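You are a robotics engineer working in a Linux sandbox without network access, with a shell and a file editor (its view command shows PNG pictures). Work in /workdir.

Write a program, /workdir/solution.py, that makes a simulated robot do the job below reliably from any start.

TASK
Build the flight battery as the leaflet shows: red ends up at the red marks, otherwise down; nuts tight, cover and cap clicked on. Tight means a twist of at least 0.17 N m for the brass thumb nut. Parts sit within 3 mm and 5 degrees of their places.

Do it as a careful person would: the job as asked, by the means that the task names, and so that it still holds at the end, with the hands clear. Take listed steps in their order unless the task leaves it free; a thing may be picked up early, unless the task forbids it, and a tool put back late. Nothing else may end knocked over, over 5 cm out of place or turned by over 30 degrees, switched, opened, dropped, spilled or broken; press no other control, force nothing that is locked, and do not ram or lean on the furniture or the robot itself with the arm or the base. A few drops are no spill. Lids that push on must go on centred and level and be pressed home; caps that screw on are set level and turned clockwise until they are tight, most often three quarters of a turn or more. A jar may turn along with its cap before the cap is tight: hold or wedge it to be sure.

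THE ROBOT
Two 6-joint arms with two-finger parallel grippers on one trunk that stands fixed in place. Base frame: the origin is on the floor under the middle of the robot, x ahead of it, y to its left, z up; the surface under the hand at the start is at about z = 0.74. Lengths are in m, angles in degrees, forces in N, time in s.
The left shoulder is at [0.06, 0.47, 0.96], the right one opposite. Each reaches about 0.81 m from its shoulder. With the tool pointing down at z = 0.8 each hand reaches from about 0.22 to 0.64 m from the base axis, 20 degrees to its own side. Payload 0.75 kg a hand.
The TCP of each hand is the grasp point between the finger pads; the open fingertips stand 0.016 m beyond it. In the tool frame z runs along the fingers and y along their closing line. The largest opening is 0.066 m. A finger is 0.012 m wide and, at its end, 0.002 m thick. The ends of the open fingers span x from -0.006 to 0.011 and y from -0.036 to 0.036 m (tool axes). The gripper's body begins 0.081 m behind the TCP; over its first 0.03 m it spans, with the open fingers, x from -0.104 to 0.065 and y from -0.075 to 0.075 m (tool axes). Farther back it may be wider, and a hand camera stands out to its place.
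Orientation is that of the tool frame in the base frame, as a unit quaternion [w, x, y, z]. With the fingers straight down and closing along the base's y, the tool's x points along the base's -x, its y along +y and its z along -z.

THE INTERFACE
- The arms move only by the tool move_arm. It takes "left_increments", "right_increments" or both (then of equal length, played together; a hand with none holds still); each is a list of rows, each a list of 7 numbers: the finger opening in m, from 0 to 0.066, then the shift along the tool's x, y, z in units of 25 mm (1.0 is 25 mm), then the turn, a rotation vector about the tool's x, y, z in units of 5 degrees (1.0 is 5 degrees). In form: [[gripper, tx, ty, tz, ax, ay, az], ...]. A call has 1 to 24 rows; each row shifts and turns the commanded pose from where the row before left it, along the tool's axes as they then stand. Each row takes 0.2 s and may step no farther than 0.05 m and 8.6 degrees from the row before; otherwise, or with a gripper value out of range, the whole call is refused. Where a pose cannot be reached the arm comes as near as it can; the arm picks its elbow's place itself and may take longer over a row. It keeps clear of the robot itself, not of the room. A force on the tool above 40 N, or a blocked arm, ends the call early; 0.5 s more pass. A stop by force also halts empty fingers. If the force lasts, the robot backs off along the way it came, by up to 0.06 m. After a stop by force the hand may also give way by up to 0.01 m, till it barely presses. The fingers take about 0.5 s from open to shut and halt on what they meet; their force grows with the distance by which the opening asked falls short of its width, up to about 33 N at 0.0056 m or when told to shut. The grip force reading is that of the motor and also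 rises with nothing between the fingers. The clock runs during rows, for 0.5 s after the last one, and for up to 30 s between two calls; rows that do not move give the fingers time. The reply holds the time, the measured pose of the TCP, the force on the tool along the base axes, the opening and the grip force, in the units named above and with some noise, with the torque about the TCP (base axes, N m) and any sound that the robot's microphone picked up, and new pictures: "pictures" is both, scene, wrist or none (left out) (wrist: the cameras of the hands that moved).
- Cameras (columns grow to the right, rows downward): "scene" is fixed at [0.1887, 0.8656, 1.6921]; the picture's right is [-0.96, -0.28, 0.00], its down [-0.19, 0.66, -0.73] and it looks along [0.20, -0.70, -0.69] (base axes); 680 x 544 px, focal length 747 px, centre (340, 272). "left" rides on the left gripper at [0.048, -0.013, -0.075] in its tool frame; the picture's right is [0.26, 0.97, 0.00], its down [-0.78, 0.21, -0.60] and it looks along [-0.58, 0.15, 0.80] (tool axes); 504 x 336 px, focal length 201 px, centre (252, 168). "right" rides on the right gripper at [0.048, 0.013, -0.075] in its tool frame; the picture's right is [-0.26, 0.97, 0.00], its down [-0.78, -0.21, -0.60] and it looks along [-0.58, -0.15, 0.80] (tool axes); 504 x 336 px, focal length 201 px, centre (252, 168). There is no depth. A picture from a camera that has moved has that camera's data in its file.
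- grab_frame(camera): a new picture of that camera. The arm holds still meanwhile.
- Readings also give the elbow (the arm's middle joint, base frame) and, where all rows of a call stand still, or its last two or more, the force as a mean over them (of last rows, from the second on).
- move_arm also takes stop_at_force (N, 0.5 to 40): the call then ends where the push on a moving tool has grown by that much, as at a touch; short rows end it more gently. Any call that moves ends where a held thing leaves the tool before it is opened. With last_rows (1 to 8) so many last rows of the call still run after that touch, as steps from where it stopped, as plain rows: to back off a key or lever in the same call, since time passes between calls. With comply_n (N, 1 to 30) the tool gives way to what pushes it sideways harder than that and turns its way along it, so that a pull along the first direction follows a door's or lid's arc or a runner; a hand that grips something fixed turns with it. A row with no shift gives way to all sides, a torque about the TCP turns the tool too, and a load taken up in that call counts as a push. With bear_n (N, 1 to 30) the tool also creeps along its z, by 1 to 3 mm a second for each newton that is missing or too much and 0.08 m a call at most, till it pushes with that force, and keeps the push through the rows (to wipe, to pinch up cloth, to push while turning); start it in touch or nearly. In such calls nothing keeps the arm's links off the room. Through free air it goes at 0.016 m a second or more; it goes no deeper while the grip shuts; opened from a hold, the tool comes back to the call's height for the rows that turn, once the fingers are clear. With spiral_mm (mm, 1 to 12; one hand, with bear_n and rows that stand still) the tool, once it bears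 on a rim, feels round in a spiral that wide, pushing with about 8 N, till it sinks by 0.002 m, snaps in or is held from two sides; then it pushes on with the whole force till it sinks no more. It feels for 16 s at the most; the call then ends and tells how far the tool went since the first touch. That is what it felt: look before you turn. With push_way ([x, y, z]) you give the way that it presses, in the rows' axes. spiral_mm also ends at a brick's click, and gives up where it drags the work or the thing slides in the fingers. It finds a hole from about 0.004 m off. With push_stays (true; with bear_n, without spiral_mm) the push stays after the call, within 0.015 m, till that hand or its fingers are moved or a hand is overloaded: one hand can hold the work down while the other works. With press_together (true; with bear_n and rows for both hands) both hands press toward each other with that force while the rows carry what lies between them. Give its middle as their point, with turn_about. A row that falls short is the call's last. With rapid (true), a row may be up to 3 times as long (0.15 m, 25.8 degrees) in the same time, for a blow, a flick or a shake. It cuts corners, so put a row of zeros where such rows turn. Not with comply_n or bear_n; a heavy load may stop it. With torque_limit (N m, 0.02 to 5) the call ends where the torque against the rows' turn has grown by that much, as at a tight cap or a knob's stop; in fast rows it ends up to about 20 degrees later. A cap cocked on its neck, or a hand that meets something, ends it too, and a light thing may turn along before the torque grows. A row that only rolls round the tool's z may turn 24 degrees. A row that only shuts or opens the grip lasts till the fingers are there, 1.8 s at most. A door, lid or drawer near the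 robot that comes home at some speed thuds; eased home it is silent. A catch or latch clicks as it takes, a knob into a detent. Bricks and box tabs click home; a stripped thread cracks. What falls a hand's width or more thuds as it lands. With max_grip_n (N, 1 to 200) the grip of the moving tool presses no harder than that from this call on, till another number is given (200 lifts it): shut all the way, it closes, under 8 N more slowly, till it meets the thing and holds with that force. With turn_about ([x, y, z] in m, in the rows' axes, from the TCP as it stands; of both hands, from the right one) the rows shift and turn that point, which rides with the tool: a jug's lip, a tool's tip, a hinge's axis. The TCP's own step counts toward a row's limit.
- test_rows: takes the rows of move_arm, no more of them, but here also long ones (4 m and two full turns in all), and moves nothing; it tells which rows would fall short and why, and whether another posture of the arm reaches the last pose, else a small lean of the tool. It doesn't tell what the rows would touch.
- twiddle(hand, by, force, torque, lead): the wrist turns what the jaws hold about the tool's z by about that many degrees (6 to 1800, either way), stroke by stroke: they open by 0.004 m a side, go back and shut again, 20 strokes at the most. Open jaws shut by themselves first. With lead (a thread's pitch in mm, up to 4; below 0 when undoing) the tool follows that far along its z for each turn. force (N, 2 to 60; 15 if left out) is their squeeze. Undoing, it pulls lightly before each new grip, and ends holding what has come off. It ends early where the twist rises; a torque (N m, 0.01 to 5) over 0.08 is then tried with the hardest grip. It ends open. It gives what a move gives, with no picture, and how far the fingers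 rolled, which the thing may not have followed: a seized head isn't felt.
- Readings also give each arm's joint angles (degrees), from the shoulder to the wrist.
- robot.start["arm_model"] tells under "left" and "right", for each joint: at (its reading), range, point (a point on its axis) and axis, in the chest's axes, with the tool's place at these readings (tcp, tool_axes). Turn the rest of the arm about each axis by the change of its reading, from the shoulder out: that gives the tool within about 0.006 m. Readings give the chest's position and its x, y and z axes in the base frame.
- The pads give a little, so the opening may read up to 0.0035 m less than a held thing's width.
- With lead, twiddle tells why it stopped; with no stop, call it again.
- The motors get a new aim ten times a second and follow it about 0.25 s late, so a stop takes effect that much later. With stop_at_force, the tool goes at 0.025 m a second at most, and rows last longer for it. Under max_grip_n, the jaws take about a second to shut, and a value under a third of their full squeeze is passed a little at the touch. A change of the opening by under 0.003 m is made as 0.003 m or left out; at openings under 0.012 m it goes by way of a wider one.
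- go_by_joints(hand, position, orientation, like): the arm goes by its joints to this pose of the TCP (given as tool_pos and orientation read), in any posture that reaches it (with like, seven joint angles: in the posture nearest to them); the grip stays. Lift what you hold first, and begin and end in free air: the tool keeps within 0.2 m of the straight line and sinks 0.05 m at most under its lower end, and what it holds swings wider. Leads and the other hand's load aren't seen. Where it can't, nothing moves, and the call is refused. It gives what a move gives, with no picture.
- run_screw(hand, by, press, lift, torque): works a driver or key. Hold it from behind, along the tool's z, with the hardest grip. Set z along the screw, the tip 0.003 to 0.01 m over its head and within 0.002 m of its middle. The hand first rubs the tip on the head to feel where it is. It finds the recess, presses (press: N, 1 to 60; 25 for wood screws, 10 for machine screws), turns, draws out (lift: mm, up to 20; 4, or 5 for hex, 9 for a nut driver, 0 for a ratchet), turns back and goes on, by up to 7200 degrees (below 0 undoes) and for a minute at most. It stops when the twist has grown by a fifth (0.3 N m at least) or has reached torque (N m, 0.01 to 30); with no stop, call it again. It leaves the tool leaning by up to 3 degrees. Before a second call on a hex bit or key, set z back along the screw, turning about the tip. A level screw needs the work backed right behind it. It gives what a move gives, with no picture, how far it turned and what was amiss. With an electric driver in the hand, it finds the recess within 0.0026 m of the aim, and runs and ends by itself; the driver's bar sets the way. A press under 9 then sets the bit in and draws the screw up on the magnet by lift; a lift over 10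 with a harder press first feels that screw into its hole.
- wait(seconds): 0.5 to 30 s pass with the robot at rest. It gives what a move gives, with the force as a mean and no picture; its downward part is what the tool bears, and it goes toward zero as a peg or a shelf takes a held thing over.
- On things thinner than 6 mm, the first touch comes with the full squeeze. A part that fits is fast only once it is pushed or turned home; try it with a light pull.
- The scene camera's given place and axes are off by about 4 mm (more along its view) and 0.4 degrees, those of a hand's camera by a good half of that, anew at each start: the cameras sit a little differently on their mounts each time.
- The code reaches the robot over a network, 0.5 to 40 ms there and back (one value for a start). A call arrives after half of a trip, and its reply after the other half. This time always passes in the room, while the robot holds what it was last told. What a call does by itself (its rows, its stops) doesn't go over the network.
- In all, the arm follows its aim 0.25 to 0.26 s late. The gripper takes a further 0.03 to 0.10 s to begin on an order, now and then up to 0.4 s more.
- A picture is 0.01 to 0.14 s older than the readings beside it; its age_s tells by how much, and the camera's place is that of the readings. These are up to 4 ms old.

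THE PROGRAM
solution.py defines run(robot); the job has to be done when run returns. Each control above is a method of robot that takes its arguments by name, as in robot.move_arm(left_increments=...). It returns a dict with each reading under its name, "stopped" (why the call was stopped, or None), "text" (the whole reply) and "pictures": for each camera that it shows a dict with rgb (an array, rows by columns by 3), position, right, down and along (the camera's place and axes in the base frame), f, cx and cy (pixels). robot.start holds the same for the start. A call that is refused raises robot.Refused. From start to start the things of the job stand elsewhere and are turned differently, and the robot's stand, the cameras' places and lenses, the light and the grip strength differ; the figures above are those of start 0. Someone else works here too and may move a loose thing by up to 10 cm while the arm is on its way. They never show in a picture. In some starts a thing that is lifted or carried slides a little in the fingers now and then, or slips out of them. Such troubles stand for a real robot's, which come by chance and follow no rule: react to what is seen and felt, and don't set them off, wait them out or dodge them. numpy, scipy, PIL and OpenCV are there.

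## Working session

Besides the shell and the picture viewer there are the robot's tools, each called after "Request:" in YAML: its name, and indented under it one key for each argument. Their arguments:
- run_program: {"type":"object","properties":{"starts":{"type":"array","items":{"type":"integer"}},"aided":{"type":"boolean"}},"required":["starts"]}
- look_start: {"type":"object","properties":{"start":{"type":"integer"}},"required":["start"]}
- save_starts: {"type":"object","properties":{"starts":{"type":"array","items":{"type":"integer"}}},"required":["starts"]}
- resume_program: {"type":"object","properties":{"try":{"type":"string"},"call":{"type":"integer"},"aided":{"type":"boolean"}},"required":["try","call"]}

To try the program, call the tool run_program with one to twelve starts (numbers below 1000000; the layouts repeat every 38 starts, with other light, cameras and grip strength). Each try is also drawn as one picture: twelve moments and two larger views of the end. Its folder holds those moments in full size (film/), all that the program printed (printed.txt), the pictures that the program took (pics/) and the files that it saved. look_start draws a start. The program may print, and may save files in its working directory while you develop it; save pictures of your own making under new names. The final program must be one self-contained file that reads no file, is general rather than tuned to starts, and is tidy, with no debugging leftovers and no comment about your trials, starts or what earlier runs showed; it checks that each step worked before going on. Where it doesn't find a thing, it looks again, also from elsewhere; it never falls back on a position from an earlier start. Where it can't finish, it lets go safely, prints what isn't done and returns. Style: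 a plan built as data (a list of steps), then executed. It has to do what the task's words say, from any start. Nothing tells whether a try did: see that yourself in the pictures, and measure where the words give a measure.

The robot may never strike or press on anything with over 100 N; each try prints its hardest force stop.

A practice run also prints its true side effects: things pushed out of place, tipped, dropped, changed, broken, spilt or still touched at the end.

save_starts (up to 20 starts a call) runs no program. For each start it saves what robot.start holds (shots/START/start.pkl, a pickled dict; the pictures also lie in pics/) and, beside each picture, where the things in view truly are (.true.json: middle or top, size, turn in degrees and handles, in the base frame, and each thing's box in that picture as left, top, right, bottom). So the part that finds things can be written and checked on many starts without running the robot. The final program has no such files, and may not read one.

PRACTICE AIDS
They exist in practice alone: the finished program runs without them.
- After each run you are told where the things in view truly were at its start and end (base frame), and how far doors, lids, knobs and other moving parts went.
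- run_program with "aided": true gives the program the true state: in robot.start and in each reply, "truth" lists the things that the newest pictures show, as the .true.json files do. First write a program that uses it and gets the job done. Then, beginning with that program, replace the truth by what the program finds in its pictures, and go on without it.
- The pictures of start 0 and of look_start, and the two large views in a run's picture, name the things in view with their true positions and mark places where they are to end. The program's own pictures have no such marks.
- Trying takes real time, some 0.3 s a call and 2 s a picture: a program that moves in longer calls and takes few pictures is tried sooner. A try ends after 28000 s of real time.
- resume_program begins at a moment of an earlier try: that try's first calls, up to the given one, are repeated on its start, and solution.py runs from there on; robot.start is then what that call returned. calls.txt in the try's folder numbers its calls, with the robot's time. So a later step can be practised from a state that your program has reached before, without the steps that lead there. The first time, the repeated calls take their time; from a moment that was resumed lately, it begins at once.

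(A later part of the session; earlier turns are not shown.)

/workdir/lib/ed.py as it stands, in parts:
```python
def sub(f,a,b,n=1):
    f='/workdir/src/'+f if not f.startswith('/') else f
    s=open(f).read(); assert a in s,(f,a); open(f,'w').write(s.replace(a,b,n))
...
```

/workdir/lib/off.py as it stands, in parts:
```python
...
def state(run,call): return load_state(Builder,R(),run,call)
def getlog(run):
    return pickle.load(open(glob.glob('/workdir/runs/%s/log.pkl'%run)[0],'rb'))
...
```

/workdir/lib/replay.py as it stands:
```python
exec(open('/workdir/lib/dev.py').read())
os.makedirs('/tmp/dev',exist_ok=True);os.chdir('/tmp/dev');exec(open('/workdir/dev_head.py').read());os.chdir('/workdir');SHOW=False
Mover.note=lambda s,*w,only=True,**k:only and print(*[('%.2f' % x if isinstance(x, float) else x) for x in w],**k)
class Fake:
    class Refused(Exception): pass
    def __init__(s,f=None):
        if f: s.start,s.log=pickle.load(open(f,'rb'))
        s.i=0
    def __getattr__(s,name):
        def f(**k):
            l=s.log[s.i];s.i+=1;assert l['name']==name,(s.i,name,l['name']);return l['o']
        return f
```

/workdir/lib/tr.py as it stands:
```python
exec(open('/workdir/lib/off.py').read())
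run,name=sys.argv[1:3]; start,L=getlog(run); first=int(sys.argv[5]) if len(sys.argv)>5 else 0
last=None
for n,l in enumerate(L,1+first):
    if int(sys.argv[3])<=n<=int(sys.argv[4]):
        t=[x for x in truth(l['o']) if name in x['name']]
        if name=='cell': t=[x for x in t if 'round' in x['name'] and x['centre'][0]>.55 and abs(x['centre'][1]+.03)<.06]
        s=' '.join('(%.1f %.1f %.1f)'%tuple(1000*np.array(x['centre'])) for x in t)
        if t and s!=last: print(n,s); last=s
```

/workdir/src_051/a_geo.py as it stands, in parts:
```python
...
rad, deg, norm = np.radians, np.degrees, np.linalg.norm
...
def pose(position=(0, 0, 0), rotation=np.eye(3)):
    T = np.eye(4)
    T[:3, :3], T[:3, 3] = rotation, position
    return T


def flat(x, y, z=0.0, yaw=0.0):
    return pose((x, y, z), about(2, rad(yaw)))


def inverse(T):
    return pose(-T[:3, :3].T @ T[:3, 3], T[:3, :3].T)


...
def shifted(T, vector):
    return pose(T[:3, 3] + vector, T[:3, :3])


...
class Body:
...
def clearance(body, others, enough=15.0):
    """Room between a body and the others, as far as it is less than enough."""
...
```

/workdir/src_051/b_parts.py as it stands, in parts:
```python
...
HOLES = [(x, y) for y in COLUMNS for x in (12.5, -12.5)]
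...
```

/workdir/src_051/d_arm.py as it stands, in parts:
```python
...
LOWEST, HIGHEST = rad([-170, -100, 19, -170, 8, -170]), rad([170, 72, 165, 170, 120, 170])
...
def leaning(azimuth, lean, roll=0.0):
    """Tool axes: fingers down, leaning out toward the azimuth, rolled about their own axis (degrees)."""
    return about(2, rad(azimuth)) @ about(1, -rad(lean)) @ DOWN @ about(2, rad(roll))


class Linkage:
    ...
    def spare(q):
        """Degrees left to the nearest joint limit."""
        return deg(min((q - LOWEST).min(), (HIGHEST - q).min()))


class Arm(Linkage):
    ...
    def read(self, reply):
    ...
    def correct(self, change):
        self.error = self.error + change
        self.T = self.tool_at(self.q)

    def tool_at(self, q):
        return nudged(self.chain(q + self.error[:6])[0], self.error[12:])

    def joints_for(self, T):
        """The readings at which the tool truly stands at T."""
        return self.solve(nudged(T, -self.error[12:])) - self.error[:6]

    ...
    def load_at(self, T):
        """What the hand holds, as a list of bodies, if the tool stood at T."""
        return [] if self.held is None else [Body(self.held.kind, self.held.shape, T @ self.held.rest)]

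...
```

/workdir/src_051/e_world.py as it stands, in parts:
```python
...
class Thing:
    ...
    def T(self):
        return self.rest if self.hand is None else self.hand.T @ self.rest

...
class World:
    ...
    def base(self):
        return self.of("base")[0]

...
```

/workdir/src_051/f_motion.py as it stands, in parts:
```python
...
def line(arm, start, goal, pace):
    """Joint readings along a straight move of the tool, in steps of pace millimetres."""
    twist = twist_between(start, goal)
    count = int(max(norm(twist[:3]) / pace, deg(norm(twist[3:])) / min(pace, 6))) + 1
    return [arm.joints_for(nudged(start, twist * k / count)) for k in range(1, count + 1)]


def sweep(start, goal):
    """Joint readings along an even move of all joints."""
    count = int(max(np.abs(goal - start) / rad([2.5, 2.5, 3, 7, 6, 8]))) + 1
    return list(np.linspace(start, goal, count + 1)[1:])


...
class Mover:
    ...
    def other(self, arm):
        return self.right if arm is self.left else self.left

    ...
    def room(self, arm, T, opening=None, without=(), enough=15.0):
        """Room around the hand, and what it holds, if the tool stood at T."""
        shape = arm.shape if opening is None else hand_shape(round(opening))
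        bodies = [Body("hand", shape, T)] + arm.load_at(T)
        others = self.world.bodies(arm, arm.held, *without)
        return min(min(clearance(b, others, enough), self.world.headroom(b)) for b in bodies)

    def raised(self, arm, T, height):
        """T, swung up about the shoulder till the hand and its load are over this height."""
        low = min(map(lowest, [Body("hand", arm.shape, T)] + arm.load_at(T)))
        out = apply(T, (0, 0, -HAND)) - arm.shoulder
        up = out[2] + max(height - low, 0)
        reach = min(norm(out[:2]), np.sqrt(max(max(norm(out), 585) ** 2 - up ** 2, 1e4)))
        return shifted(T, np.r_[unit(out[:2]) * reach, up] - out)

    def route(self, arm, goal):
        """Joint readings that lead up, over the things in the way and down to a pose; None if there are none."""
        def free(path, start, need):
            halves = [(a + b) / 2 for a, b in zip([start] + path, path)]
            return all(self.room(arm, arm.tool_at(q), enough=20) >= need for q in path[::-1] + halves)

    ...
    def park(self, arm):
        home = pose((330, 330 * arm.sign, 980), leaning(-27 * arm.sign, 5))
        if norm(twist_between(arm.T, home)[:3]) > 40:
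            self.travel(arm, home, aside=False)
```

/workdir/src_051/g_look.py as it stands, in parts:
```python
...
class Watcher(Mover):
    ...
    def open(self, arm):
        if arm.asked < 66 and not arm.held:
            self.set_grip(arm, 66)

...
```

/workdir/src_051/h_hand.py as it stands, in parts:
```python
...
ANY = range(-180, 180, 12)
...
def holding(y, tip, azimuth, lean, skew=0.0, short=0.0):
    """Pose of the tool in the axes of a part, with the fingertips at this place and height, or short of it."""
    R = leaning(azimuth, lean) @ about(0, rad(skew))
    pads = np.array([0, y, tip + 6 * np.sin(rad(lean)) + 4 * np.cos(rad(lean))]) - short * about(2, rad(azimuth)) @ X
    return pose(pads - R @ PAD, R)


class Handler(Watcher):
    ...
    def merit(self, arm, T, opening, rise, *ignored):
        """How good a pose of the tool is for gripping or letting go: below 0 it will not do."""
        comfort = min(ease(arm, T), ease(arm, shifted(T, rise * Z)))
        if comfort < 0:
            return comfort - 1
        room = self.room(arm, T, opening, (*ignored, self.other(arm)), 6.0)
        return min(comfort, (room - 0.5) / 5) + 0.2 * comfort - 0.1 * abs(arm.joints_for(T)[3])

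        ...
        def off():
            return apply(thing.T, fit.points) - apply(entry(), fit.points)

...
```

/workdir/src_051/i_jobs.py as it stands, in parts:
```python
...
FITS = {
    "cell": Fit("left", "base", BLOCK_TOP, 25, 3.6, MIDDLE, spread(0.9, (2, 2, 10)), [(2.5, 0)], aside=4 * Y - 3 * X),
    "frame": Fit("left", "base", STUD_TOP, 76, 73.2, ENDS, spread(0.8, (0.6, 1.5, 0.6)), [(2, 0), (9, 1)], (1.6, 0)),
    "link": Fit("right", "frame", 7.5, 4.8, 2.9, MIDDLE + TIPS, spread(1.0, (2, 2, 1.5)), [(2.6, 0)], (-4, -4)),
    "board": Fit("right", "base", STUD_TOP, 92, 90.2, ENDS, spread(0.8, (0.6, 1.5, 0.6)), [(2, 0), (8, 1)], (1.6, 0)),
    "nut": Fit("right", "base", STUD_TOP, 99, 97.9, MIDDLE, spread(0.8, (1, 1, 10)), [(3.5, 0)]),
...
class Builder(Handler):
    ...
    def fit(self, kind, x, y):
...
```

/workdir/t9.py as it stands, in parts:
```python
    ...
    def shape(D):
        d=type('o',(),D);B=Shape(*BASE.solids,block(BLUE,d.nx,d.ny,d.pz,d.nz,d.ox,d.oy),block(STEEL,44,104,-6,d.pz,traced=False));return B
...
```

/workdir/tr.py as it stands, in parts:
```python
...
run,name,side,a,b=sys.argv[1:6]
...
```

Request:
run_program:
  starts: [29,35,67,105]
  aided: true

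```text
start 29: the program ran to its end; ended at 1704 s after 986 calls; force stops 1, the hardest at 40 N; side effects: none; picture: runs/052_start29/film.png
truly, at the start (base frame, m): round cell middle [0.448, 0.232, 0.781], turned 61.0 degrees; round cell middle [0.491, 0.208, 0.781], turned 61.0 degrees; round cell middle [0.423, 0.189, 0.781], turned 61.0 degrees; round cell middle [0.467, 0.164, 0.781], turned 61.0 degrees; round cell middle [0.399, 0.145, 0.781], turned 61.0 degrees; round cell middle [0.443, 0.121, 0.781], turned 61.0 degrees; round cell middle [0.375, 0.101, 0.781], turned 61.0 degrees; round cell middle [0.419, 0.077, 0.781], turned 61.0 degrees; link frame middle [0.573, 0.176, 0.748], turned -99.0 degrees; copper link middle [0.369, -0.057, 0.746], turned -128.0 degrees; copper link middle [0.384, -0.173, 0.746], turned -76.0 degrees; copper link middle [0.403, -0.301, 0.746], turned -98.0 degrees; copper link middle [0.451, -0.341, 0.746], turned -72.0 degrees; balance board middle [0.547, -0.229, 0.756], turned -90.0 degrees; brass thumb nut middle [0.549, -0.357, 0.747], turned -106.0 degrees; brass thumb nut middle [0.596, -0.371, 0.747], turned -75.0 degrees
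truly, at the end (base frame, m): battery cover middle [0.574, -0.031, 0.822], turned -90.0 degrees; connector cap middle [0.575, -0.03, 0.87], turned 63.0 degrees; thumb nut middle [0.47, -0.478, 0.749], turned -90.0 degrees; cell holder middle [0.433, 0.155, 0.751], turned -119.0 degrees; thumb nut middle [0.528, -0.478, 0.749], turned -90.0 degrees; thumb nut middle [0.47, -0.535, 0.749], turned -90.0 degrees; thumb nut middle [0.528, -0.535, 0.749], turned -90.0 degrees; stub aerial middle [0.59, -0.475, 0.761], turned -90.0 degrees; nose camera middle [0.586, -0.535, 0.752], turned -90.0 degrees; motor arm middle [0.47, -0.642, 0.754], turned -90.0 degrees; small battery middle [0.655, -0.505, 0.753], turned -90.0 degrees; battery base middle [0.574, -0.031, 0.799], turned -90.0 degrees; motor arm middle [0.528, -0.642, 0.754], turned -90.0 degrees
cell 7: no free way for the left hand
cell 7: stopped in row 3 (left hand): the force on the tool passed its limit at 40 N (the readings are from after the stop); the commanded pose is now the measured one
cell 7: no free way for the left hand
986 91

start 35: the program ran to its end; ended at 1623 s after 927 calls; force stops 0; side effects: none; picture: runs/052_start35/film.png
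truly, at the start (base frame, m): round cell middle [0.424, 0.248, 0.781], turned 89.0 degrees; round cell middle [0.474, 0.247, 0.781], turned 89.0 degrees; round cell middle [0.423, 0.198, 0.781], turned 89.0 degrees; round cell middle [0.473, 0.197, 0.781], turned 89.0 degrees; round cell middle [0.422, 0.148, 0.781], turned 89.0 degrees; round cell middle [0.472, 0.147, 0.781], turned 89.0 degrees; round cell middle [0.421, 0.098, 0.781], turned 89.0 degrees; round cell middle [0.471, 0.097, 0.781], turned 89.0 degrees; link frame middle [0.602, 0.189, 0.748], turned -81.0 degrees; copper link middle [0.392, -0.064, 0.746], turned -58.0 degrees; copper link middle [0.421, -0.182, 0.746], turned -68.0 degrees; copper link middle [0.38, -0.284, 0.746], turned -74.0 degrees; copper link middle [0.494, -0.212, 0.746], turned -94.0 degrees; balance board middle [0.568, -0.256, 0.756], turned -97.0 degrees; brass thumb nut middle [0.463, -0.393, 0.747], turned -103.0 degrees; brass thumb nut middle [0.733, -0.382, 0.747], turned -99.0 degrees
truly, at the end (base frame, m): battery cover middle [0.574, -0.031, 0.822], turned -90.0 degrees; connector cap middle [0.575, -0.03, 0.87], turned 21.0 degrees; cell holder middle [0.447, 0.173, 0.751], turned -91.0 degrees; thumb nut middle [0.47, -0.478, 0.749], turned -90.0 degrees; thumb nut middle [0.528, -0.478, 0.749], turned -90.0 degrees; thumb nut middle [0.47, -0.535, 0.749], turned -90.0 degrees; thumb nut middle [0.528, -0.535, 0.749], turned -90.0 degrees; stub aerial middle [0.59, -0.475, 0.761], turned -90.0 degrees; nose camera middle [0.586, -0.535, 0.752], turned -90.0 degrees; motor arm middle [0.47, -0.642, 0.754], turned -90.0 degrees; small battery middle [0.655, -0.505, 0.753], turned -90.0 degrees; battery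 base middle [0.574, -0.031, 0.799], turned -90.0 degrees; scrap tray middle [0.655, 0.525, 0.754], turned -90.0 degrees
927 85

start 67: the program ran to its end; ended at 1696 s after 980 calls; force stops 0; side effects: none; picture: runs/052_start67/film.png
truly, at the start (base frame, m): round cell middle [0.448, 0.232, 0.781], turned 61.0 degrees; round cell middle [0.491, 0.208, 0.781], turned 61.0 degrees; round cell middle [0.423, 0.189, 0.781], turned 61.0 degrees; round cell middle [0.467, 0.164, 0.781], turned 61.0 degrees; round cell middle [0.399, 0.145, 0.781], turned 61.0 degrees; round cell middle [0.443, 0.121, 0.781], turned 61.0 degrees; round cell middle [0.375, 0.101, 0.781], turned 61.0 degrees; round cell middle [0.419, 0.077, 0.781], turned 61.0 degrees; link frame middle [0.573, 0.176, 0.748], turned -99.0 degrees; copper link middle [0.369, -0.057, 0.746], turned -128.0 degrees; copper link middle [0.384, -0.173, 0.746], turned -76.0 degrees; copper link middle [0.403, -0.301, 0.746], turned -98.0 degrees; copper link middle [0.451, -0.341, 0.746], turned -72.0 degrees; balance board middle [0.547, -0.229, 0.756], turned -90.0 degrees; brass thumb nut middle [0.549, -0.357, 0.747], turned -106.0 degrees; brass thumb nut middle [0.596, -0.371, 0.747], turned -75.0 degrees
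truly, at the end (base frame, m): battery cover middle [0.575, -0.031, 0.822], turned -90.0 degrees; connector cap middle [0.575, -0.031, 0.87], turned 63.0 degrees; thumb nut middle [0.47, -0.478, 0.749], turned -90.0 degrees; cell holder middle [0.433, 0.155, 0.751], turned -119.0 degrees; thumb nut middle [0.528, -0.478, 0.749], turned -90.0 degrees; thumb nut middle [0.47, -0.535, 0.749], turned -90.0 degrees; thumb nut middle [0.528, -0.535, 0.749], turned -90.0 degrees; stub aerial middle [0.59, -0.475, 0.761], turned -90.0 degrees; nose camera middle [0.586, -0.535, 0.752], turned -90.0 degrees; motor arm middle [0.47, -0.642, 0.754], turned -90.0 degrees; small battery middle [0.655, -0.505, 0.753], turned -90.0 degrees; scrap tray middle [0.655, 0.525, 0.754], turned -90.0 degrees; battery base middle [0.575, -0.031, 0.799], turned -90.0 degrees; motor arm middle [0.528, -0.642, 0.754], turned -90.0 degrees
cell 7: no free way for the left hand
cell 7: no free way for the left hand
copper link 1: the link is not where it was
980 89

start 105: the program ran to its end; ended at 1608 s after 912 calls; force stops 0; side effects: none; picture: runs/052_start105/film.png
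truly, at the start (base frame, m): round cell middle [0.448, 0.232, 0.781], turned 61.0 degrees; round cell middle [0.491, 0.208, 0.781], turned 61.0 degrees; round cell middle [0.423, 0.189, 0.781], turned 61.0 degrees; round cell middle [0.467, 0.164, 0.781], turned 61.0 degrees; round cell middle [0.399, 0.145, 0.781], turned 61.0 degrees; round cell middle [0.443, 0.121, 0.781], turned 61.0 degrees; round cell middle [0.375, 0.101, 0.781], turned 61.0 degrees; round cell middle [0.419, 0.077, 0.781], turned 61.0 degrees; link frame middle [0.573, 0.176, 0.748], turned -99.0 degrees; copper link middle [0.369, -0.057, 0.746], turned -128.0 degrees; copper link middle [0.384, -0.173, 0.746], turned -76.0 degrees; copper link middle [0.403, -0.301, 0.746], turned -98.0 degrees; copper link middle [0.451, -0.341, 0.746], turned -72.0 degrees; balance board middle [0.547, -0.229, 0.756], turned -90.0 degrees; brass thumb nut middle [0.549, -0.357, 0.747], turned -106.0 degrees; brass thumb nut middle [0.596, -0.371, 0.747], turned -75.0 degrees
truly, at the end (base frame, m): battery cover middle [0.575, -0.031, 0.822], turned -90.0 degrees; connector cap middle [0.575, -0.03, 0.87], turned 62.0 degrees; thumb nut middle [0.47, -0.478, 0.749], turned -90.0 degrees; cell holder middle [0.433, 0.155, 0.751], turned -119.0 degrees; thumb nut middle [0.528, -0.478, 0.749], turned -90.0 degrees; thumb nut middle [0.47, -0.535, 0.749], turned -90.0 degrees; thumb nut middle [0.528, -0.535, 0.749], turned -90.0 degrees; stub aerial middle [0.59, -0.475, 0.761], turned -90.0 degrees; nose camera middle [0.586, -0.535, 0.752], turned -90.0 degrees; motor arm middle [0.47, -0.642, 0.754], turned -90.0 degrees; small battery middle [0.655, -0.505, 0.753], turned -90.0 degrees;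 scrap tray middle [0.655, 0.525, 0.754], turned -90.0 degrees; battery base middle [0.575, -0.031, 0.799], turned -90.0 degrees; motor arm middle [0.528, -0.642, 0.754], turned -90.0 degrees
912 85
```

```bash
cd /workdir; cp v/final_051.py solution.py; cat dev_head.py; cat lib/off.py; cat tr.py; grep -n "cell 7" -B3 -A60 runs/052_start29/notes.txt | cut -c1-220 | head -120
```

```text
import pickle, time
def wrapped(angle, period=360.0): return (angle + period / 2) % period - period / 2
LOG = []
MARKED = [(-12.5, 37.5), (-12.5, -12.5), (12.5, 12.5), (12.5, -37.5)]
class Spy:
    """Logs calls for offline study."""
    def __init__(s, robot): s.r, s.start, s.Refused = robot, robot.start, robot.Refused
    def __getattr__(s, name):
        def f(**k):
            o = getattr(s.r, name)(**k)
            LOG.append(dict(name=name, args=k, o=o, aims=[a.aim.copy() for a in BENCH.arms]))
            return o
        return f

np.set_printoptions(precision=2, suppress=True, linewidth=200)
NOTES = open('notes.txt', 'w')
def note(self, *words, only=True, **k):
    if only: print(len(LOG) + FIRST, *[('%.2f' % w if isinstance(w, float) else w) for w in words], file=NOTES, flush=True, **k)
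Mover.note = note
View.surprise = View.share = 0.0
_sight = World.sight
def sight(self, view, body, *a, **k):
    view.fitted = None
    r = _sight(self, view, body, *a, **k)
    if view.fitted is not None and SHOW:
        edges, off, trust = view.fitted
        lo = np.maximum(edges.pixel.min(0) - 14, 0).astype(int); hi = np.minimum(edges.pixel.max(0) + 14, view.size).astype(int)
        s = 400 / max(hi - lo)
        im = cv2.resize((255 * (np.clip(view.rgb[lo[1]:hi[1], lo[0]:hi[0], ::-1], 0, 255) / 255) ** .7).astype('u1'), None, fx=s, fy=s, interpolation=cv2.INTER_CUBIC)
        for p, o, t in zip(edges.pixel, off, trust):
            cv2.circle(im, tuple(np.round(((p + .5 - lo) * s - .5) * 16).astype(int)), 14, (0, 255, 0) if t > .3 and abs(o) < .8 else (0, 0, 255) if t > .3 else (255, 0, 255), -1, cv2.LINE_AA, 4)
        cv2.imwrite('fit_%04d_%s_%s.jpg' % (len(LOG) + FIRST, view.arm.side[0], body.kind.replace(', red ', '_')), im[::-1, ::-1])
    return r
World.sight = sight
SHOW = False
FIRST = 0
def save_state(B, tag=''):
    W = B.world
    arms = [{k: v for k, v in a.__dict__.items() if k not in ('shape', 'held', 'view')} for a in B.arms]
    things = [dict({k: v for k, v in t.__dict__.items() if k not in ('shape', 'hand')}, hand=t.hand and t.hand.side) for t in W.things]
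    extra = {k: v for k, v in B.__dict__.items() if k not in ('robot', 'left', 'right', 'arms', 'world')}
    pickle.dump(dict(P=W.P, arms=arms, things=things, extra=extra, last_seen=W.last_seen, leaflet=[(b.T, b.shape.points[:, 1].max() - 210) for b in W.leaflet], calls=len(LOG) + FIRST), open('state_%d.pkl' % (len(LOG) + FIRST), 'wb'))
    B.note('STATE', tag)
def load_state(cls, robot, run, call):
    global FIRST
    import glob, re
    f = glob.glob('/workdir/runs/%s*/state_%d.pkl' % (run if '_' in run else run + '_start', call))[0]
    d = pickle.load(open(f, 'rb')); FIRST = d['calls']; st = int(f.split('_start')[1].split('/')[0])
    now, robot.start = getattr(robot, 'start', None), pickle.load(open('/workdir/shots/0/start.pkl', 'rb'))
    B = cls(robot); W = B.world; W.last_seen = d.get('last_seen', {}); W.P = d['P']; B.__dict__.update(d['extra'])
    for a, s in zip(B.arms, d['arms']):
        a.__dict__.update(s); a.stale = s.get('stale', np.inf); a.shape = hand_shape(round(2 * a.opening) / 2); a.view = View(robot.start['pictures'][a.side]); a.view.arm = a
    for s in d['things']:
        t = Thing(s['kind'], s['rest']); t.__dict__.update(s); t.hand = s['hand'] and getattr(B, s['hand'])
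        if t.hand: t.hand.held = t
        W.things.append(t); W.members.append(t)
        if t.kind == 'base': t.shape = base_shape(getattr(B, 'marked', MARKED))
    W.leaflet = [Body('leaflet', leaflet_shape(m, 12), T) for T, m in d.get('leaflet', [(flat(815, -30, TABLE), 8)])]
    if now and 'left_tool_pos' in now:
        for a in B.arms: a.read(now)
    return B
exec(open('/workdir/lib/replay.py').read())
class R:
    start=None
    class Refused(Exception): pass
def state(run,call): return load_state(Builder,R(),run,call)
def getlog(run):
    return pickle.load(open(glob.glob('/workdir/runs/%s/log.pkl'%run)[0],'rb'))
class Feed:
    """Replays a log's readings, whatever is asked."""
    class Refused(Exception): pass
    def __init__(s,start): s.start=start
def fresh(run):
    start,L=getlog(run); B=Builder(Feed(start))
    for arm in B.arms:
        arm.view=B.world.view(arm,start['pictures'][arm.side]); B.world.sight(arm.view,arm)
    return B,L
def feed(B,l):
    if l['name']=='grab_frame':
        arm=getattr(B,l['args']['camera']); arm.view=B.world.view(arm,l['o']['pictures'][arm.side]); return arm.view
    for arm in B.arms:
        before=arm.T; arm.read(l['o']); tw=twist_between(before,arm.T); B.world.drift(arm,0.5+norm(tw[:3])+150*norm(tw[3:]))
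def truth(o):
    t=o.get('truth') or []
    if isinstance(t,dict): t=[x for v in t.values() for x in (v['things'] if isinstance(v,dict) else v)]
    return t
class End(BaseException): pass
class Tape:
    """Replays a log call by call; ends at a given call or where the program asks for something else."""
    class Refused(Exception): pass
    def __init__(s,run,upto=None): s.start,s.L=getlog(run); s.k=0; s.upto=upto or len(s.L)
    def __getattr__(s,name):
        def f(**k):
            if s.k>=s.upto: raise End('end at %d'%s.k)
            l=s.L[s.k]
            if l['name']!=name or (name=='grab_frame' and l['args']!=k): raise End('diverged at %d: %s for %s'%(s.k,name,l['name']))
            s.k+=1; LOG.append(None); return l['o']
        return f
def tape(run,upto=None,resume=None,plan=None):
    global FIRST
    LOG.clear(); FIRST=0
    r=Tape(run,upto)
    if resume:
        B=load_state(Builder,R(),run,resume); B.robot=r; r.k=resume
        for a in B.arms: a.read([l for l in r.L[:resume] if l['name']!='grab_frame'][-1]['o'])
    else: B=Builder(r)
    Builder.mark=lambda *a:None
    try: execute(B,plan or PLAN)
    except End as e: print(e)
    return B
"""tr.py RUN name side from to: the true pose of the part nearest to a hand, call by call."""
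exec(open('/workdir/lib/off.py').read())
run,name,side,a,b=sys.argv[1:6]
start,L=getlog(run)
for n in range(int(a),int(b)+1):
    o=L[n-1]['o']
    if L[n-1]['name']=='grab_frame': continue
    p=1000*np.array(o[side+'_tool_pos'])
    ts=sorted([t for t in truth(o) if name in t['name']],key=lambda t:norm(1000*np.array(t['centre'])-p))[:1]
    print(n,[k[0] for k in L[n-1]['args'] if 'incr' in k],p,'w',o[side+'_grip_width'],o[side+'_finger_force'],'F',o[side+'_force'],[(np.round(1000*np.array(t['centre'])),t.get('tilt'),t.get('yaw')) for t in ts], o.get('heard') or '',(o['stopped'] or '')[:60])
192-222 at grip 0.91 [-0.9   0.84 -1.93 -0.    0.    0.01]
193-223 shut 19.70 [-0.53  0.73 -0.23 -0.    0.    0.01]
194-224 STATE lifted
195:226 TROUBLE cell 7 no free way for the left hand
196-230 lower [ 2.13 -0.74 11.45] [ 0.06  0.   -0.39]
197-231 lower [ 1.03 -0.78  2.47] [ 0.08 -0.01  0.14]
198-232 lower [-0.06 -0.63 -0.01] [-0.17 -0.17 -0.04]
199-234 choose cell, red down 1.13
200-234 hold 1.13 [ 0.    0.   61.72] 35.00
201-238 ends 176 0 111
202-238 seen 0.85 [457.76  30.43 740.08]
203-240 ends 145 0 98
204-240 settle 0 -9.33 240 [-0.11 -1.91  0.   -0.59 -0.32 -0.5 ]
205-241 settle 1 -5.65 241 [ 0.71 -0.89  0.   -0.28 -0.27 -0.02]
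206-242 dipped [-1.41  0.46 -6.41]
207-243 settle 0 -0.36 243 [-0.14  0.06 -0.36  0.25 -0.04 -0.12]
208-244 at grip 0.88 [ 0.09 -0.47  0.7  -0.    0.    0.01]
209-245 shut 19.70 [-0.22 -1.15 -0.26 -0.   -0.01  0.01]
210-246 STATE lifted
211-248 post [376.15 -45.62 881.23] [287.52 -66.73 871.98] 0.74 0.99
212-251 watch left base 0.79; 251 watch right base 0.85; 251 cell, red down 1.00 [True, True] 0.94 0.80 [0.18 0.68 0.88] [-0.57 -0.4   0.38]
213-254 watch left base 0.77; 254 watch right base 0.84; 254 cell, red down 0.00 [True, True] 0.92 0.86 [-0.14  0.18  0.4 ] [-0.14 -0.39  0.11]
214-254 settle 0 -5.17 254 [ 1.64 -1.81  0.   -0.06  0.3   0.07]
215-255 settle 1 -6.94 255 [-1.35  1.01  0.    0.65  0.72 -0.51]
216-256 settle 2 -6.37 256 [-0.73  0.21  0.    0.33  0.39 -0.32]
217-257 feel [-2.01 -2.51  0.29] [-0.96 -0.63  0.6 ]
218-258 feel [ 0.56 -2.56  0.43] [-0.85 -0.13  0.93]
219-259 feel [ 2.38 -2.91  0.34] [-0.74  0.02  1.24]
220-260 feel [ 1.89 -0.13  0.14] [-1.13  0.98  1.22]
221-260 depths 0 [0.31 1.87 0.14]
222-263 watch left base 0.74; 263 watch right base 0.85; 263 cell, red down 1.00 [True, True] 0.85 0.98 [-7.09 -1.06  3.41] [ 1.15 -6.57 -0.  ]
223-266 watch left base 0.08; 266 watch right base 0.82; 266 cell, red down 0.00 [True, False] 0.68 0.02 [ 0.24  0.23 -0.43] [-0.47  0.57  0.07]
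224-266 settle 0 -5.15 266 [ 1.02 -2.28  0.   -0.87 -0.42 -0.34]
225-267 settle 1 -3.09 267 [-2.35  0.75  0.   -0.19  0.34 -0.53]
226-268 settle 2 2.84 268 [-0.7   2.06  0.   -0.02  0.14 -0.37]
227-269 settle 3 2.15 269 [ 1.4  -1.52  0.   -0.64 -0.33 -0.88]
228-270 settle 4 -3.20 270 [ 0.32 -0.25  0.   -0.29 -0.34 -1.37]
229-271 feel [-2.29 -2.89  1.13] [-0.5  -0.36  1.41]
230-272 feel [ 1.87  2.97 -6.38] [0.95 1.19 1.35]
231-274 watch left base 0.76; 274 watch right base 0.85; 274 cell, red down 1.00 [False, True] 0.51 0.78 [-2.08 -0.08  1.66] [ 0.2  -4.08  0.12]
232-274 depths 2 [-1.06  0.42 -6.96]
233-275 HEARD None stopped in row 3 (left hand): the force on the tool passed its limit at 40 N (the readings are from after the stop); the commanded pose is now the measured one
234:275 TROUBLE cell 7 stopped in row 3 (left hand): the force on the tool passed its limit at 40 N (the readings are from after the stop); the commanded pose is now the measured one
235-279 lower [ 0.75 -1.   15.02] [-0.2  -0.25 -0.12]
236-280 lower [ 0.83 -2.32  9.63] [-0.42 -0.39 -0.18]
237-281 lower [ 1.23 -2.48  3.92] [-0.36 -0.58  0.12]
238-282 lower [-0.22 -1.39  1.1 ] [-0.24 -0.23 -0.13]
239-284 choose cell, red down 1.13
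240-284 hold 1.13 [ 0.    0.   61.72] 35.00
241-287 ends 160 0 108
242-287 seen 0.99 [459.    22.91 740.05]
243-289 ends 146 0 109
244-289 settle 0 -9.43 289 [ 2.19 -1.48  0.   -0.85 -0.64 -0.29]
245-290 settle 1 -8.59 290 [ 0.15  1.01  0.   -0.19 -0.02  0.01]
246-291 dipped [ 1.32 -2.06 -6.  ]
247-292 settle 0 -0.32 292 [-0.97  1.38 -0.32  0.18  0.47 -0.01]
248-293 at grip 0.94 [ 0.46 -1.64  0.15 -0.   -0.01 -0.  ]
249-294 shut 19.40 [ 0.26 -1.45 -0.61 -0.   -0.01 -0.  ]
250-295 STATE lifted
251:296 TROUBLE cell 7 no free way for the left hand
252-299 lower [ 1.65 -2.44 14.55] [-0.26 -0.77 -0.24]
253-300 lower [ 1.73 -2.06  7.51] [-0.14 -0.64 -0.03]
254-301 lower [ 1.5  -1.65  0.41] [-0.23 -0.46  0.15]
255-303 choose cell, red down 1.14
256-303 hold 1.14 [ 0.    0.   61.72] 35.00
257-308 ends 189 0 142
258-308 seen 0.81 [458.98  30.36 739.93]
259-310 ends 145 0 112
260-310 settle 0 -12.60 310 [ 2.3  -1.14  0.   -0.48 -0.64 -0.43]
261-311 settle 1 -12.00 311 [ 0.69 -1.04  0.   -0.25 -0.22 -0.78]
262-312 dipped [-0.9   0.11 -8.16]
263-313 settle 0 -0.64 313 [ 0.18  0.95 -0.64  0.32  0.05 -0.02]
264-314 at grip 0.85 [-0.14 -1.28  0.67 -0.01 -0.   -0.  ]
265-315 shut 19.70 [ 0.21 -1.07  0.57 -0.01 -0.   -0.  ]
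266-316 STATE lifted
267-317 post [376.36 -45.46 881.4 ] [287.65 -66.51 872.21] 0.78 0.99
268-320 watch left base 0.76; 320 watch right base 0.86; 320 cell, red down 1.00 [True, True] 0.92 0.84 [-0.53  0.58 -0.56] [-0.49  0.08  0.32]
269-323 watch left base 0.76; 323 watch right base 0.85; 323 cell, red down 0.00 [True, True] 0.91 0.92 [-0.04  0.11 -0.05] [-0.13 -0.13  0.09]
270-323 settle 0 -13.55 323 [-0.67  0.48  0.   -0.03  0.48  0.44]
271-324 feel [-1.25  1.16 -5.25] [ 0.18  0.15 -0.38]
272-324 depths 1 [-1.24  1.14 -5.25]
273-325 lower [ 0.7  -0.24 -0.18] [-0.18 -0.01  0.18]
274-325 STATE lowered
275-329 seated cell, red down [True, True] 0.75 0.75 [0.01 0.05 0.09] [-0.07 -0.31 -0.  ]
276:329 STATE cell 7
277-329 choose cell, red up 1.08
278-329 hold 1.08 [ 0.    0.   61.92] 40.00
279-333 ends 183 172 0
280-333 seen 0.87 [457.84 165.46 746.21]
281-335 ends 142 136 0
282-335 settle 0 -12.11 335 [ 0.08 -1.13  0.   -0.   -0.78  0.35]
283-336 dipped [-1.91  1.67 -9.48]
284-337 settle 0 -1.11 337 [-2.02  0.16 -1.11  0.11  0.45  0.27]
285-338 settle 1 3.29 338 [ 0.89 -1.37  3.29 -0.2  -0.29  0.21]
286-339 settle 2 -0.48 339 [ 1.73 -1.36 -0.48 -0.37 -0.81  0.1 ]
287-340 settle 3 -0.06 340 [-0.14  0.7  -0.06  0.21 -0.16  0.07]
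288-341 at grip 0.86 [-0.09 -0.87 -0.38 -0.    0.   -0.  ]
289-342 shut 19.70 [-0.07 -0.75  0.14 -0.    0.01 -0.  ]
290-343 STATE lifted
291-346 post [ 577.32 -198.04  881.35] [ 584.79 -288.95  872.21] 0.61 0.80
292-351 watch left base 0.84; 351 watch right base 0.86; 351 cell, red up 1.00 [True, True] 0.94 0.93 [-0.41 -1.15 -0.42] [ 0.82 -0.41 -0.7 ]
293-354 watch left base 0.88; 354 watch right base 0.85; 354 cell, red up 0.00 [True, True] 0.88 0.73 [0.   0.07 0.04] [-0.08  0.08  0.06]
294-354 settle 0 -10.12 354 [ 0.16  0.24  0.    0.03 -0.07  0.01]
295-355 feel [ 1.02  0.59 -3.96] [0.23 0.24 0.03]
296-355 depths 1 [-0.86  0.78 -3.97]
297-356 lower [-0.35  0.28 -0.48] [-0.12 -0.25 -0.07]
298-356 STATE lowered
299-360 seated cell, red up [True, None] 0.88 None [ 0.19 -0.19  0.26] [ 0.07 -0.51 -0.01]
300-360 STATE cell 8
301-360 choose frame 1.12
302-360 hold 1.12 [ 0.   63.   12.72] 35.00
303-364 seen 0.97 [564.06 178.34 740.17]
304-366 settle 0 -10.62 366 [ 1.65 -1.94  0.   -0.33 -0.49  0.08]
305-367 settle 1 -10.37 367 [ 0.58  0.94  0.   -0.03  0.39  0.53]
306-368 dipped [-3.91 -0.6  -9.3 ]
307-369 settle 0 0.82 369 [ 1.25 -0.07  0.82 -0.09 -0.31 -0.06]
308-370 at grip 0.96 [-1.08 -0.18 -1.22  0.    0.01  0.  ]
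309-371 shut 14.20 [-0.18  0.14 -0.94  0.    0.    0.  ]
310-372 STATE lifted
311-373 post [501.49 -64.21 981.08] [ 429.4  -107.23 1018.22] 0.98 0.51
```

```bash
cd /workdir; cat > t17.py <<'EOF'
exec(open('/workdir/lib/off.py').read())
def why(run,call,hole):
    B=state(run,call); W=B.world; arm=B.left; thing=arm.held; fit=FITS['cell']
    start,L=getlog(run)
    print('now',arm.T[:3,3],'q',deg(arm.q), 'leaflet',W.leaflet[0].T[:3,3], W.leaflet[0].shape.points[:,1].max())
    target=W.base.T@flat(*hole,fit.release)
    G=inverse(thing.rest)
    # the bearing chosen
    best=None
    for az in ANY:
        m=B.merit(arm,target@holding(0,55,az,35),28,43,thing)
        if best is None or m>best[0]: best=(m,az)
    print('best',best)
    H=holding(0,55,best[1],35); yaw=best[1]-deg(np.arctan2(G[1,2],G[0,2]))
    goal=shifted(W.base.T@flat(*hole,fit.entry,yaw)@G,fit.aside+24*Z)
    print('goal',goal[:3,3],deg(arm.joints_for(goal)),'spare',arm.spare(arm.joints_for(goal)),'rooms',[B.room(arm,T,enough=22) for T in (arm.T,goal)])
    def worst(T):
        bodies=[Body('hand',arm.shape,T)]+arm.load_at(T)
        return min((clearance(b,[o],22),b.kind,o.kind) for b in bodies for o in W.bodies(arm,arm.held))
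    print(worst(arm.T),worst(goal))
    B.park_=1
    home=pose((330,-330,980),leaning(27,5)); B.right.q=B.right.joints_for(home); B.right.correct(0.0)
    print('route',B.route(arm,goal) is not None)
    within=lambda path:list(np.clip(path,LOWEST+rad(1.5),HIGHEST-rad(1.5)))
    for height in (0,845,880,915,960):
        ends=[B.raised(arm,T,height) for T in (arm.T,goal)]
        first,last=within([arm.joints_for(T) for T in ends])
        legs=(line(arm,arm.T,ends[0],22),sweep(first,last),line(arm,ends[1],goal,18))
        print(height,'ends',ends[0][:3,3],ends[1][:3,3])
        for leg in legs: print('   ',[(round(worst(arm.tool_at(q))[0],1),worst(arm.tool_at(q))[2][:4]) for q in within(leg)])
why('052_start29',224,HOLES[6])
why('052_start29',295,HOLES[6])
EOF
OMP_NUM_THREADS=1 python3 t17.py 2>&1 | sed 's/np.float64//g' | cut -c1-330; OMP_NUM_THREADS=1 python3 tr.py 052_start29 cell left 254 277 | sed 's/np.float64//g'
```

```text
now [404.85  76.15 845.85] q [ -60.21   53.38   52.69   30.9    88.08 -120.58] leaflet [816.59 -19.45 740.44] 218.0
best ((-1.4716131581984357), -48)
goal [572.06  16.25 879.29] [-40.39  52.83  47.15  -5.9   42.26   9.66] spare 19.172606548910732 rooms [(11.158610830183676), (8.326266292974093)]
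((11.158610830183676), 'cell, red down', 'rack') ((8.326266292974093), 'cell, red down', 'cell, red up')
route False
0 ends [404.85  76.15 845.85] [572.06  16.25 879.29]
    [((11.2), 'rack')]
    [((5.9), 'rack'), ((1.8), 'rack'), ((-1.2), 'rack'), ((-1.9), 'rack'), ((-1.2), 'rack'), ((2.9), 'rack'), ((10.0), 'rack'), ((18.1), 'rack'), (22, 'base'), (22, 'base'), (22, 'base'), (22, 'base'), ((14.9), 'base'), ((2.2), 'base'), ((7.3), 'base'), ((5.2), 'base'), ((8.3), 'cell')]
    [((8.3), 'cell')]
845 ends [404.85  76.15 917.64] [572.06  16.25 917.63]
    [(22, 'base'), (22, 'base'), (22, 'base'), (22, 'base')]
    [(22, 'base'), (22, 'base'), (22, 'base'), (22, 'base'), (22, 'base'), (22, 'base'), (22, 'base'), (22, 'base'), (22, 'base'), (22, 'base'), (22, 'base'), (22, 'base'), (22, 'base'), ((13.1), 'cell'), ((8.8), 'base'), ((10.5), 'base')]
    [((10.4), 'base'), ((8.3), 'cell'), ((8.3), 'cell')]
880 ends [404.74  76.35 952.64] [567.25  20.34 952.63]
    [(22, 'base'), (22, 'base'), (22, 'base'), (22, 'base'), (22, 'base')]
    [(22, 'base'), (22, 'base'), (22, 'base'), (22, 'base'), (22, 'base'), (22, 'base'), (22, 'base'), (22, 'base'), (22, 'base'), (22, 'base'), (22, 'base'), (22, 'base'), (22, 'base'), ((18.4), 'base'), ((20.2), 'base'), (22, 'base')]
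    [((12.7), 'base'), ((7.0), 'base'), ((8.1), 'base'), ((9.2), 'cell'), ((8.3), 'cell')]
915 ends [399.34  85.77 987.64] [558.96  27.39 987.63]
    [(22, 'base'), (22, 'base'), (22, 'base'), (22, 'base'), (22, 'base'), (22, 'base'), (22, 'base')]
    [(22, 'base'), (22, 'base'), (22, 'base'), (22, 'base'), (22, 'base'), (22, 'base'), (22, 'base'), (22, 'base'), (22, 'base'), (22, 'base'), (22, 'base'), (22, 'base'), (22, 'base'), (22, 'base'), (22, 'base')]
    [(22, 'base'), (22, 'base'), ((15.9), 'base'), ((4.0), 'base'), ((6.0), 'base'), ((8.2), 'base'), ((8.3), 'cell')]
960 ends [ 390.57  101.08 1032.64] [ 545.5    38.84 1032.63]
    [(22, 'base'), (22, 'base'), (22, 'base'), (22, 'base'), (22, 'base'), (22, 'base'), (22, 'base'), (22, 'base'), (22, 'base')]
    [(22, 'base'), (22, 'base'), (22, 'base'), (22, 'base'), (22, 'base'), (22, 'base'), (22, 'base'), (22, 'base'), (22, 'base'), (22, 'base'), (22, 'base'), (22, 'base'), (22, 'base'), (22, 'base'), (22, 'base')]
    [(22, 'base'), (22, 'base'), (22, 'base'), (22, 'base'), (22, 'base'), ((5.2), 'base'), ((3.7), 'base'), ((6.9), 'base'), ((8.3), 'cell')]
now [461.37  25.28 837.85] q [-37.04  56.07  48.74 -36.66  70.1   91.99] leaflet [816.59 -19.45 740.44] 218.0
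best ((-1.3946525910115704), -48)
goal [572.71  15.67 878.78] [-40.37  53.08  46.68  -6.03  42.36   9.68] spare 18.922635457187415 rooms [22, (8.295835754441637)]
(22, 'cell, red down', 'base') ((8.295835754441637), 'cell, red down', 'cell, red up')
route False
0 ends [461.37  25.28 837.85] [572.71  15.67 878.78]
    [(22, 'base')]
    [(22, 'base'), (22, 'base'), ((19.2), 'base'), ((17.1), 'base'), ((12.7), 'base'), ((2.6), 'base'), ((-4.3), 'base'), ((1.2), 'base'), ((-0.1), 'base'), ((3.1), 'base'), ((8.3), 'cell')]
    [((8.3), 'cell')]
845 ends [461.37  25.28 917.26] [572.71  15.67 917.25]
    [(22, 'base'), (22, 'base'), (22, 'base'), (22, 'base')]
    [(22, 'base'), (22, 'base'), (22, 'base'), (22, 'base'), (22, 'base'), (22, 'base'), ((12.8), 'base'), ((4.9), 'base'), ((3.6), 'base'), ((10.5), 'base')]
    [((10.5), 'base'), ((8.3), 'cell'), ((8.3), 'cell')]
880 ends [455.12  30.   952.26] [567.58  20.03 952.25]
    [(22, 'base'), (22, 'base'), (22, 'base'), (22, 'base'), (22, 'base'), (22, 'base')]
    [(22, 'base'), (22, 'base'), (22, 'base'), (22, 'base'), (22, 'base'), (22, 'base'), ((17.1), 'base'), ((18.5), 'base'), (22, 'base'), (22, 'base')]
    [((12.8), 'base'), ((6.9), 'base'), ((8.1), 'base'), ((9.2), 'base'), ((8.3), 'cell')]
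915 ends [446.43  36.57 987.26] [559.32  27.06 987.25]
    [(22, 'base'), (22, 'base'), (22, 'base'), (22, 'base'), (22, 'base'), (22, 'base'), (22, 'base')]
    [(22, 'base'), (22, 'base'), (22, 'base'), (22, 'base'), (22, 'base'), (22, 'base'), (22, 'base'), (22, 'base'), (22, 'base'), (22, 'base')]
    [(22, 'base'), (22, 'base'), ((16.0), 'base'), ((3.9), 'base'), ((6.0), 'base'), ((8.2), 'base'), ((8.3), 'cell')]
960 ends [ 432.32   47.22 1032.26] [ 545.9    38.48 1032.25]
    [(22, 'base'), (22, 'base'), (22, 'base'), (22, 'base'), (22, 'base'), (22, 'base'), (22, 'base'), (22, 'base'), (22, 'base')]
    [(22, 'base'), (22, 'base'), (22, 'base'), (22, 'base'), (22, 'base'), (22, 'base'), (22, 'base'), (22, 'base'), (22, 'base')]
    [(22, 'base'), (22, 'base'), (22, 'base'), (22, 'base'), (22, 'base'), ((5.2), 'base'), ((3.6), 'base'), ((6.9), 'base'), ((8.3), 'cell')]
255 ['l'] [582.8   6.4 869.3] w 0.0197 28.9 F [-11.5, 9.0, 0.3] [(array([589.,   6., 823.]), 178, 175.0)]  
256 ['l'] [582.6   6.8 868.7] w 0.0197 28.6 F [-17.2, 14.2, -0.5] [(array([589.,   6., 823.]), 179, 175.0)]  
257 ['l'] [583.2   6.2 862.6] w 0.0197 28.9 F [-4.0, 2.3, 3.4] [(array([589.,   6., 817.]), 179, 175.0)]  
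258 ['l'] [584.2   8.6 862.7] w 0.0197 29.2 F [8.6, -6.7, 4.3] [(array([590.,   7., 817.]), 177, 176.0)]  
259 ['l'] [584.9  10.2 862.6] w 0.0197 28.8 F [-0.4, 0.1, 5.0] [(array([591.,   8., 817.]), 175, 175.0)]  
260 ['l'] [583.5  10.6 862.3] w 0.0197 29.0 F [-8.3, 7.5, 3.3] [(array([590.,   7., 817.]), 172, 175.0)]  
261 ['l'] [583.3   9.8 873.9] w 0.0197 29.0 F [19.9, -14.2, -4.3] [(array([591.,   6., 828.]), 171, 175.0)]  
264 ['l'] [582.    6.3 865.9] w 0.0197 29.1 F [-16.7, 15.5, -1.6] [(array([584.,  11., 817.]), 179, 174.0)]  
267 ['l'] [584.1   4.4 863.9] w 0.0197 29.1 F [7.9, -6.9, -0.2] [(array([588.,   8., 819.]), 178, 174.0)]  
268 ['l'] [582.1   3.9 857.9] w 0.0197 28.8 F [17.2, -13.5, -1.0] [(array([586.,   8., 813.]), 178, 174.0)]  
269 ['l'] [580.7   6.5 858.5] w 0.0197 28.7 F [-12.0, 11.4, -3.3] [(array([585.,  10., 814.]), 176, 174.0)]  
270 ['l'] [582.3   5.2 863.9] w 0.0197 28.7 F [-15.8, 13.9, -0.7] [(array([587.,   8., 819.]), 175, 174.0)]  
271 ['l'] [584.    3.8 861.9] w 0.0197 28.9 F [-0.2, 0.8, 3.7] [(array([588.,   6., 817.]), 176, 174.0)]  
272 ['l'] [580.7   6.5 854.1] w 0.0197 29.2 F [5.1, -2.4, 1.5] [(array([585.,   9., 809.]), 174, 173.0)]  
275 ['l'] [583.9   3.3 893.9] w 0.0197 29.1 F [-1.5, 2.6, 1.8] [(array([588.,   7., 850.]), 171, 172.0)]  stopped in row 3 (left hand): the force on the tool passed i
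276 ['l'] [570.4  13.8 957.8] w 0.0197 29.0 F [18.7, -16.7, 1.1] [(array([577.,  16., 912.]), 171, 172.0)]  
277 [] [570.   14.3 956.6] w 0.0197 29.2 F [-7.0, 5.3, -3.9] [(array([577.,  16., 911.]), 171, 172.0)]  
```

```bash
cd /workdir; cat lib/ed.py | head -30; grep -n "def route" -A48 src/f_motion.py
```

```text
def sub(f,a,b,n=1):
    f='/workdir/src/'+f if not f.startswith('/') else f
    s=open(f).read(); assert a in s,(f,a); open(f,'w').write(s.replace(a,b,n))
def between(f,a,b,new):
    """Replace from the start of a up to (not including) b; b=None: to the end."""
    f='/workdir/src/'+f if not f.startswith('/') else f
    s=open(f).read(); i=s.index(a); j=len(s) if b is None else s.index(b,i+1)
    open(f,'w').write(s[:i]+new+s[j:])
175:    def route(self, arm, goal):
176-        """Joint readings that lead up, over the things in the way and down to a pose; None if there are none."""
177-        def free(path, start, need):
178-            halves = [(a + b) / 2 for a, b in zip([start] + path, path)]
179-            return all(self.room(arm, arm.tool_at(q), enough=20) >= need for q in path[::-1] + halves)
180-
181-        def within(path):
182-            return list(np.clip(path, LOWEST + rad(1.5), HIGHEST - rad(1.5)))
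183-
184-        if arm.spare(arm.joints_for(goal)) < -2:
185-            return None
186-        rooms, routes = [self.room(arm, T, enough=22) - 1.5 for T in (arm.T, goal)], []
187-        for height, tuck in itertools.product((0, 785, 815, 845, 880, 915, 960), (0, 1)):
188-            ends = [self.raised(arm, T, height) for T in (arm.T, goal)]
189-            first, last = within([arm.joints_for(T) for T in ends])
190-            middle = (first + last) / 2 + tuck * rad([0, -16, 26, 0, -8, 0])
191-            legs = (line(arm, arm.T, ends[0], 22), sweep(first, middle) + sweep(middle, last),
192-                    line(arm, ends[1], goal, 18))
193-            routes.append((sum(map(len, legs)) + 6 * tuck, first, last, [within(leg) for leg in legs]))
194-        for margin in (18, 11):
195-            for _, first, last, (up, over, down) in sorted(routes, key=lambda route: route[0]):
196-                if (free([first] + over, first, margin) and free(up, arm.q, min(rooms[0], 11))
197-                        and free(down, last, min(rooms[1], 11))):
198-                    return up + over + down
199-        return None
200-
201-    def travel(self, arm, goal, aside=True):
202-        """Goes to a pose through free air. With aside, the other hand is sent off if it is in the way."""
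203-        if arm.stale > 20 and self.room(arm, arm.T) > 8:
204-            self.relax(arm)
205-        path = None if self.crowded(arm, [goal]) else self.route(arm, goal)
206-        if path is None and aside:
207-            self.park(self.other(arm))
208-            path = self.route(arm, goal)
209-        if path is None:
210-            raise Trouble(f"no free way for the {arm.side} hand")
211-        reply = self.follow(arm, path)
212-        if reply["stopped"]:
213-            raise Trouble(reply["stopped"])
214-
215-    def crowded(self, arm, poses):
216-        """Whether the other hand is too near at any of these poses."""
217-        return any(clearance(Body("hand", arm.shape, T), [self.other(arm)], 20) < 20 for T in poses)
218-
219-    def park(self, arm):
220-        home = pose((330, 330 * arm.sign, 980), leaning(-27 * arm.sign, 5))
221-        if norm(twist_between(arm.T, home)[:3]) > 40:
222-            self.travel(arm, home, aside=False)
```

```bash
cd /workdir; cat > p1.py <<'EOF'
exec(open('/workdir/lib/ed.py').read())
sub('f_motion.py','''    def route(self, arm, goal):
        """Joint readings that lead up, over the things in the way and down to a pose; None if there are none."""
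''','''    def route(self, arm, goal, narrowest=11.0):
        """Joint readings that lead up, over the things in the way and down to a pose; None if there are none.

        The ways up and down keep the narrowest room, or else as much as their ends have.
        """
''')
sub('f_motion.py','rooms, routes = [self.room(arm, T, enough=22) - 1.5 for T in (arm.T, goal)], []','rooms, routes = [min(self.room(arm, T, enough=22) - 1.5, narrowest) for T in (arm.T, goal)], []')
sub('f_motion.py','(0, 785, 815, 845, 880, 915, 960)','(0, 785, 815, 845, 867, 885, 915, 960)')
sub('f_motion.py','''                if (free([first] + over, first, margin) and free(up, arm.q, min(rooms[0], 11))
                        and free(down, last, min(rooms[1], 11))):
''','''                if free([first] + over, first, margin) and free(up, arm.q, rooms[0]) and free(down, last, rooms[1]):
''')
sub('f_motion.py','''            self.park(self.other(arm))
            path = self.route(arm, goal)
''','''            self.park(self.other(arm))
            path = self.route(arm, goal) or self.route(arm, goal, 5.0)
''')
EOF
python3 p1.py; cat lib/replay.py | head -12
cat > t18.py <<'EOF'
exec(open('/workdir/lib/off.py').read())
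def why(run,call,hole):
    B=state(run,call); W=B.world; arm=B.left; thing=arm.held; fit=FITS['cell']
    G=inverse(thing.rest); yaw=-48-deg(np.arctan2(G[1,2],G[0,2]))
    goal=shifted(W.base.T@flat(*hole,fit.entry,yaw)@G,fit.aside+24*Z)
    home=pose((330,-330,980),leaning(27,5)); B.right.q=B.right.joints_for(home); B.right.correct(0.0)
    for n in (11,5):
        p=B.route(arm,goal,n)
        print(run,call,n,p and [int(B.room(arm,arm.tool_at(q),enough=22)) for q in p])
why('052_start29',224,HOLES[6])
why('052_start29',295,HOLES[6])
import re
for n in re.findall(r'(\d+) STATE lifted\n\d+ TROUBLE cell 7 no free',open('runs/052_start67/notes.txt').read()): why('052_start67',int(n),HOLES[6])
EOF
OMP_NUM_THREADS=1 python3 t18.py
```

```text
exec(open('/workdir/lib/dev.py').read())
os.makedirs('/tmp/dev',exist_ok=True);os.chdir('/tmp/dev');exec(open('/workdir/dev_head.py').read());os.chdir('/workdir');SHOW=False
Mover.note=lambda s,*w,only=True,**k:only and print(*[('%.2f' % x if isinstance(x, float) else x) for x in w],**k)
class Fake:
    class Refused(Exception): pass
    def __init__(s,f=None):
        if f: s.start,s.log=pickle.load(open(f,'rb'))
        s.i=0
    def __getattr__(s,name):
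        def f(**k):
            l=s.log[s.i];s.i+=1;assert l['name']==name,(s.i,name,l['name']);return l['o']
        return f
052_start29 224 11 None
052_start29 224 5 [22, 22, 22, 22, 22, 22, 22, 22, 22, 22, 22, 22, 22, 22, 22, 22, 22, 22, 22, 19, 22, 22, 16, 6, 7, 8, 8]
052_start29 295 11 [22, 22, 22, 22, 22, 22, 22, 22, 22, 22, 22, 22, 22, 22, 22, 22, 22, 22, 22, 12, 12, 13, 14, 8, 8, 8, 8]
052_start29 295 5 [22, 22, 22, 22, 22, 22, 22, 22, 22, 22, 22, 22, 21, 22, 22, 22, 16, 6, 7, 8, 8]
052_start67 236 11 None
052_start67 236 5 [22, 22, 22, 22, 22, 22, 22, 22, 22, 22, 22, 22, 22, 22, 22, 22, 22, 22, 22, 19, 22, 22, 16, 6, 7, 9, 8]
052_start67 261 11 [22, 22, 22, 22, 22, 22, 22, 22, 22, 22, 22, 22, 22, 22, 22, 22, 22, 22, 22, 20, 11, 12, 14, 7, 8, 9, 8]
052_start67 261 5 [22, 22, 22, 22, 22, 22, 22, 22, 22, 22, 22, 22, 22, 22, 22, 21, 22, 22, 16, 5, 7, 8, 8]
```

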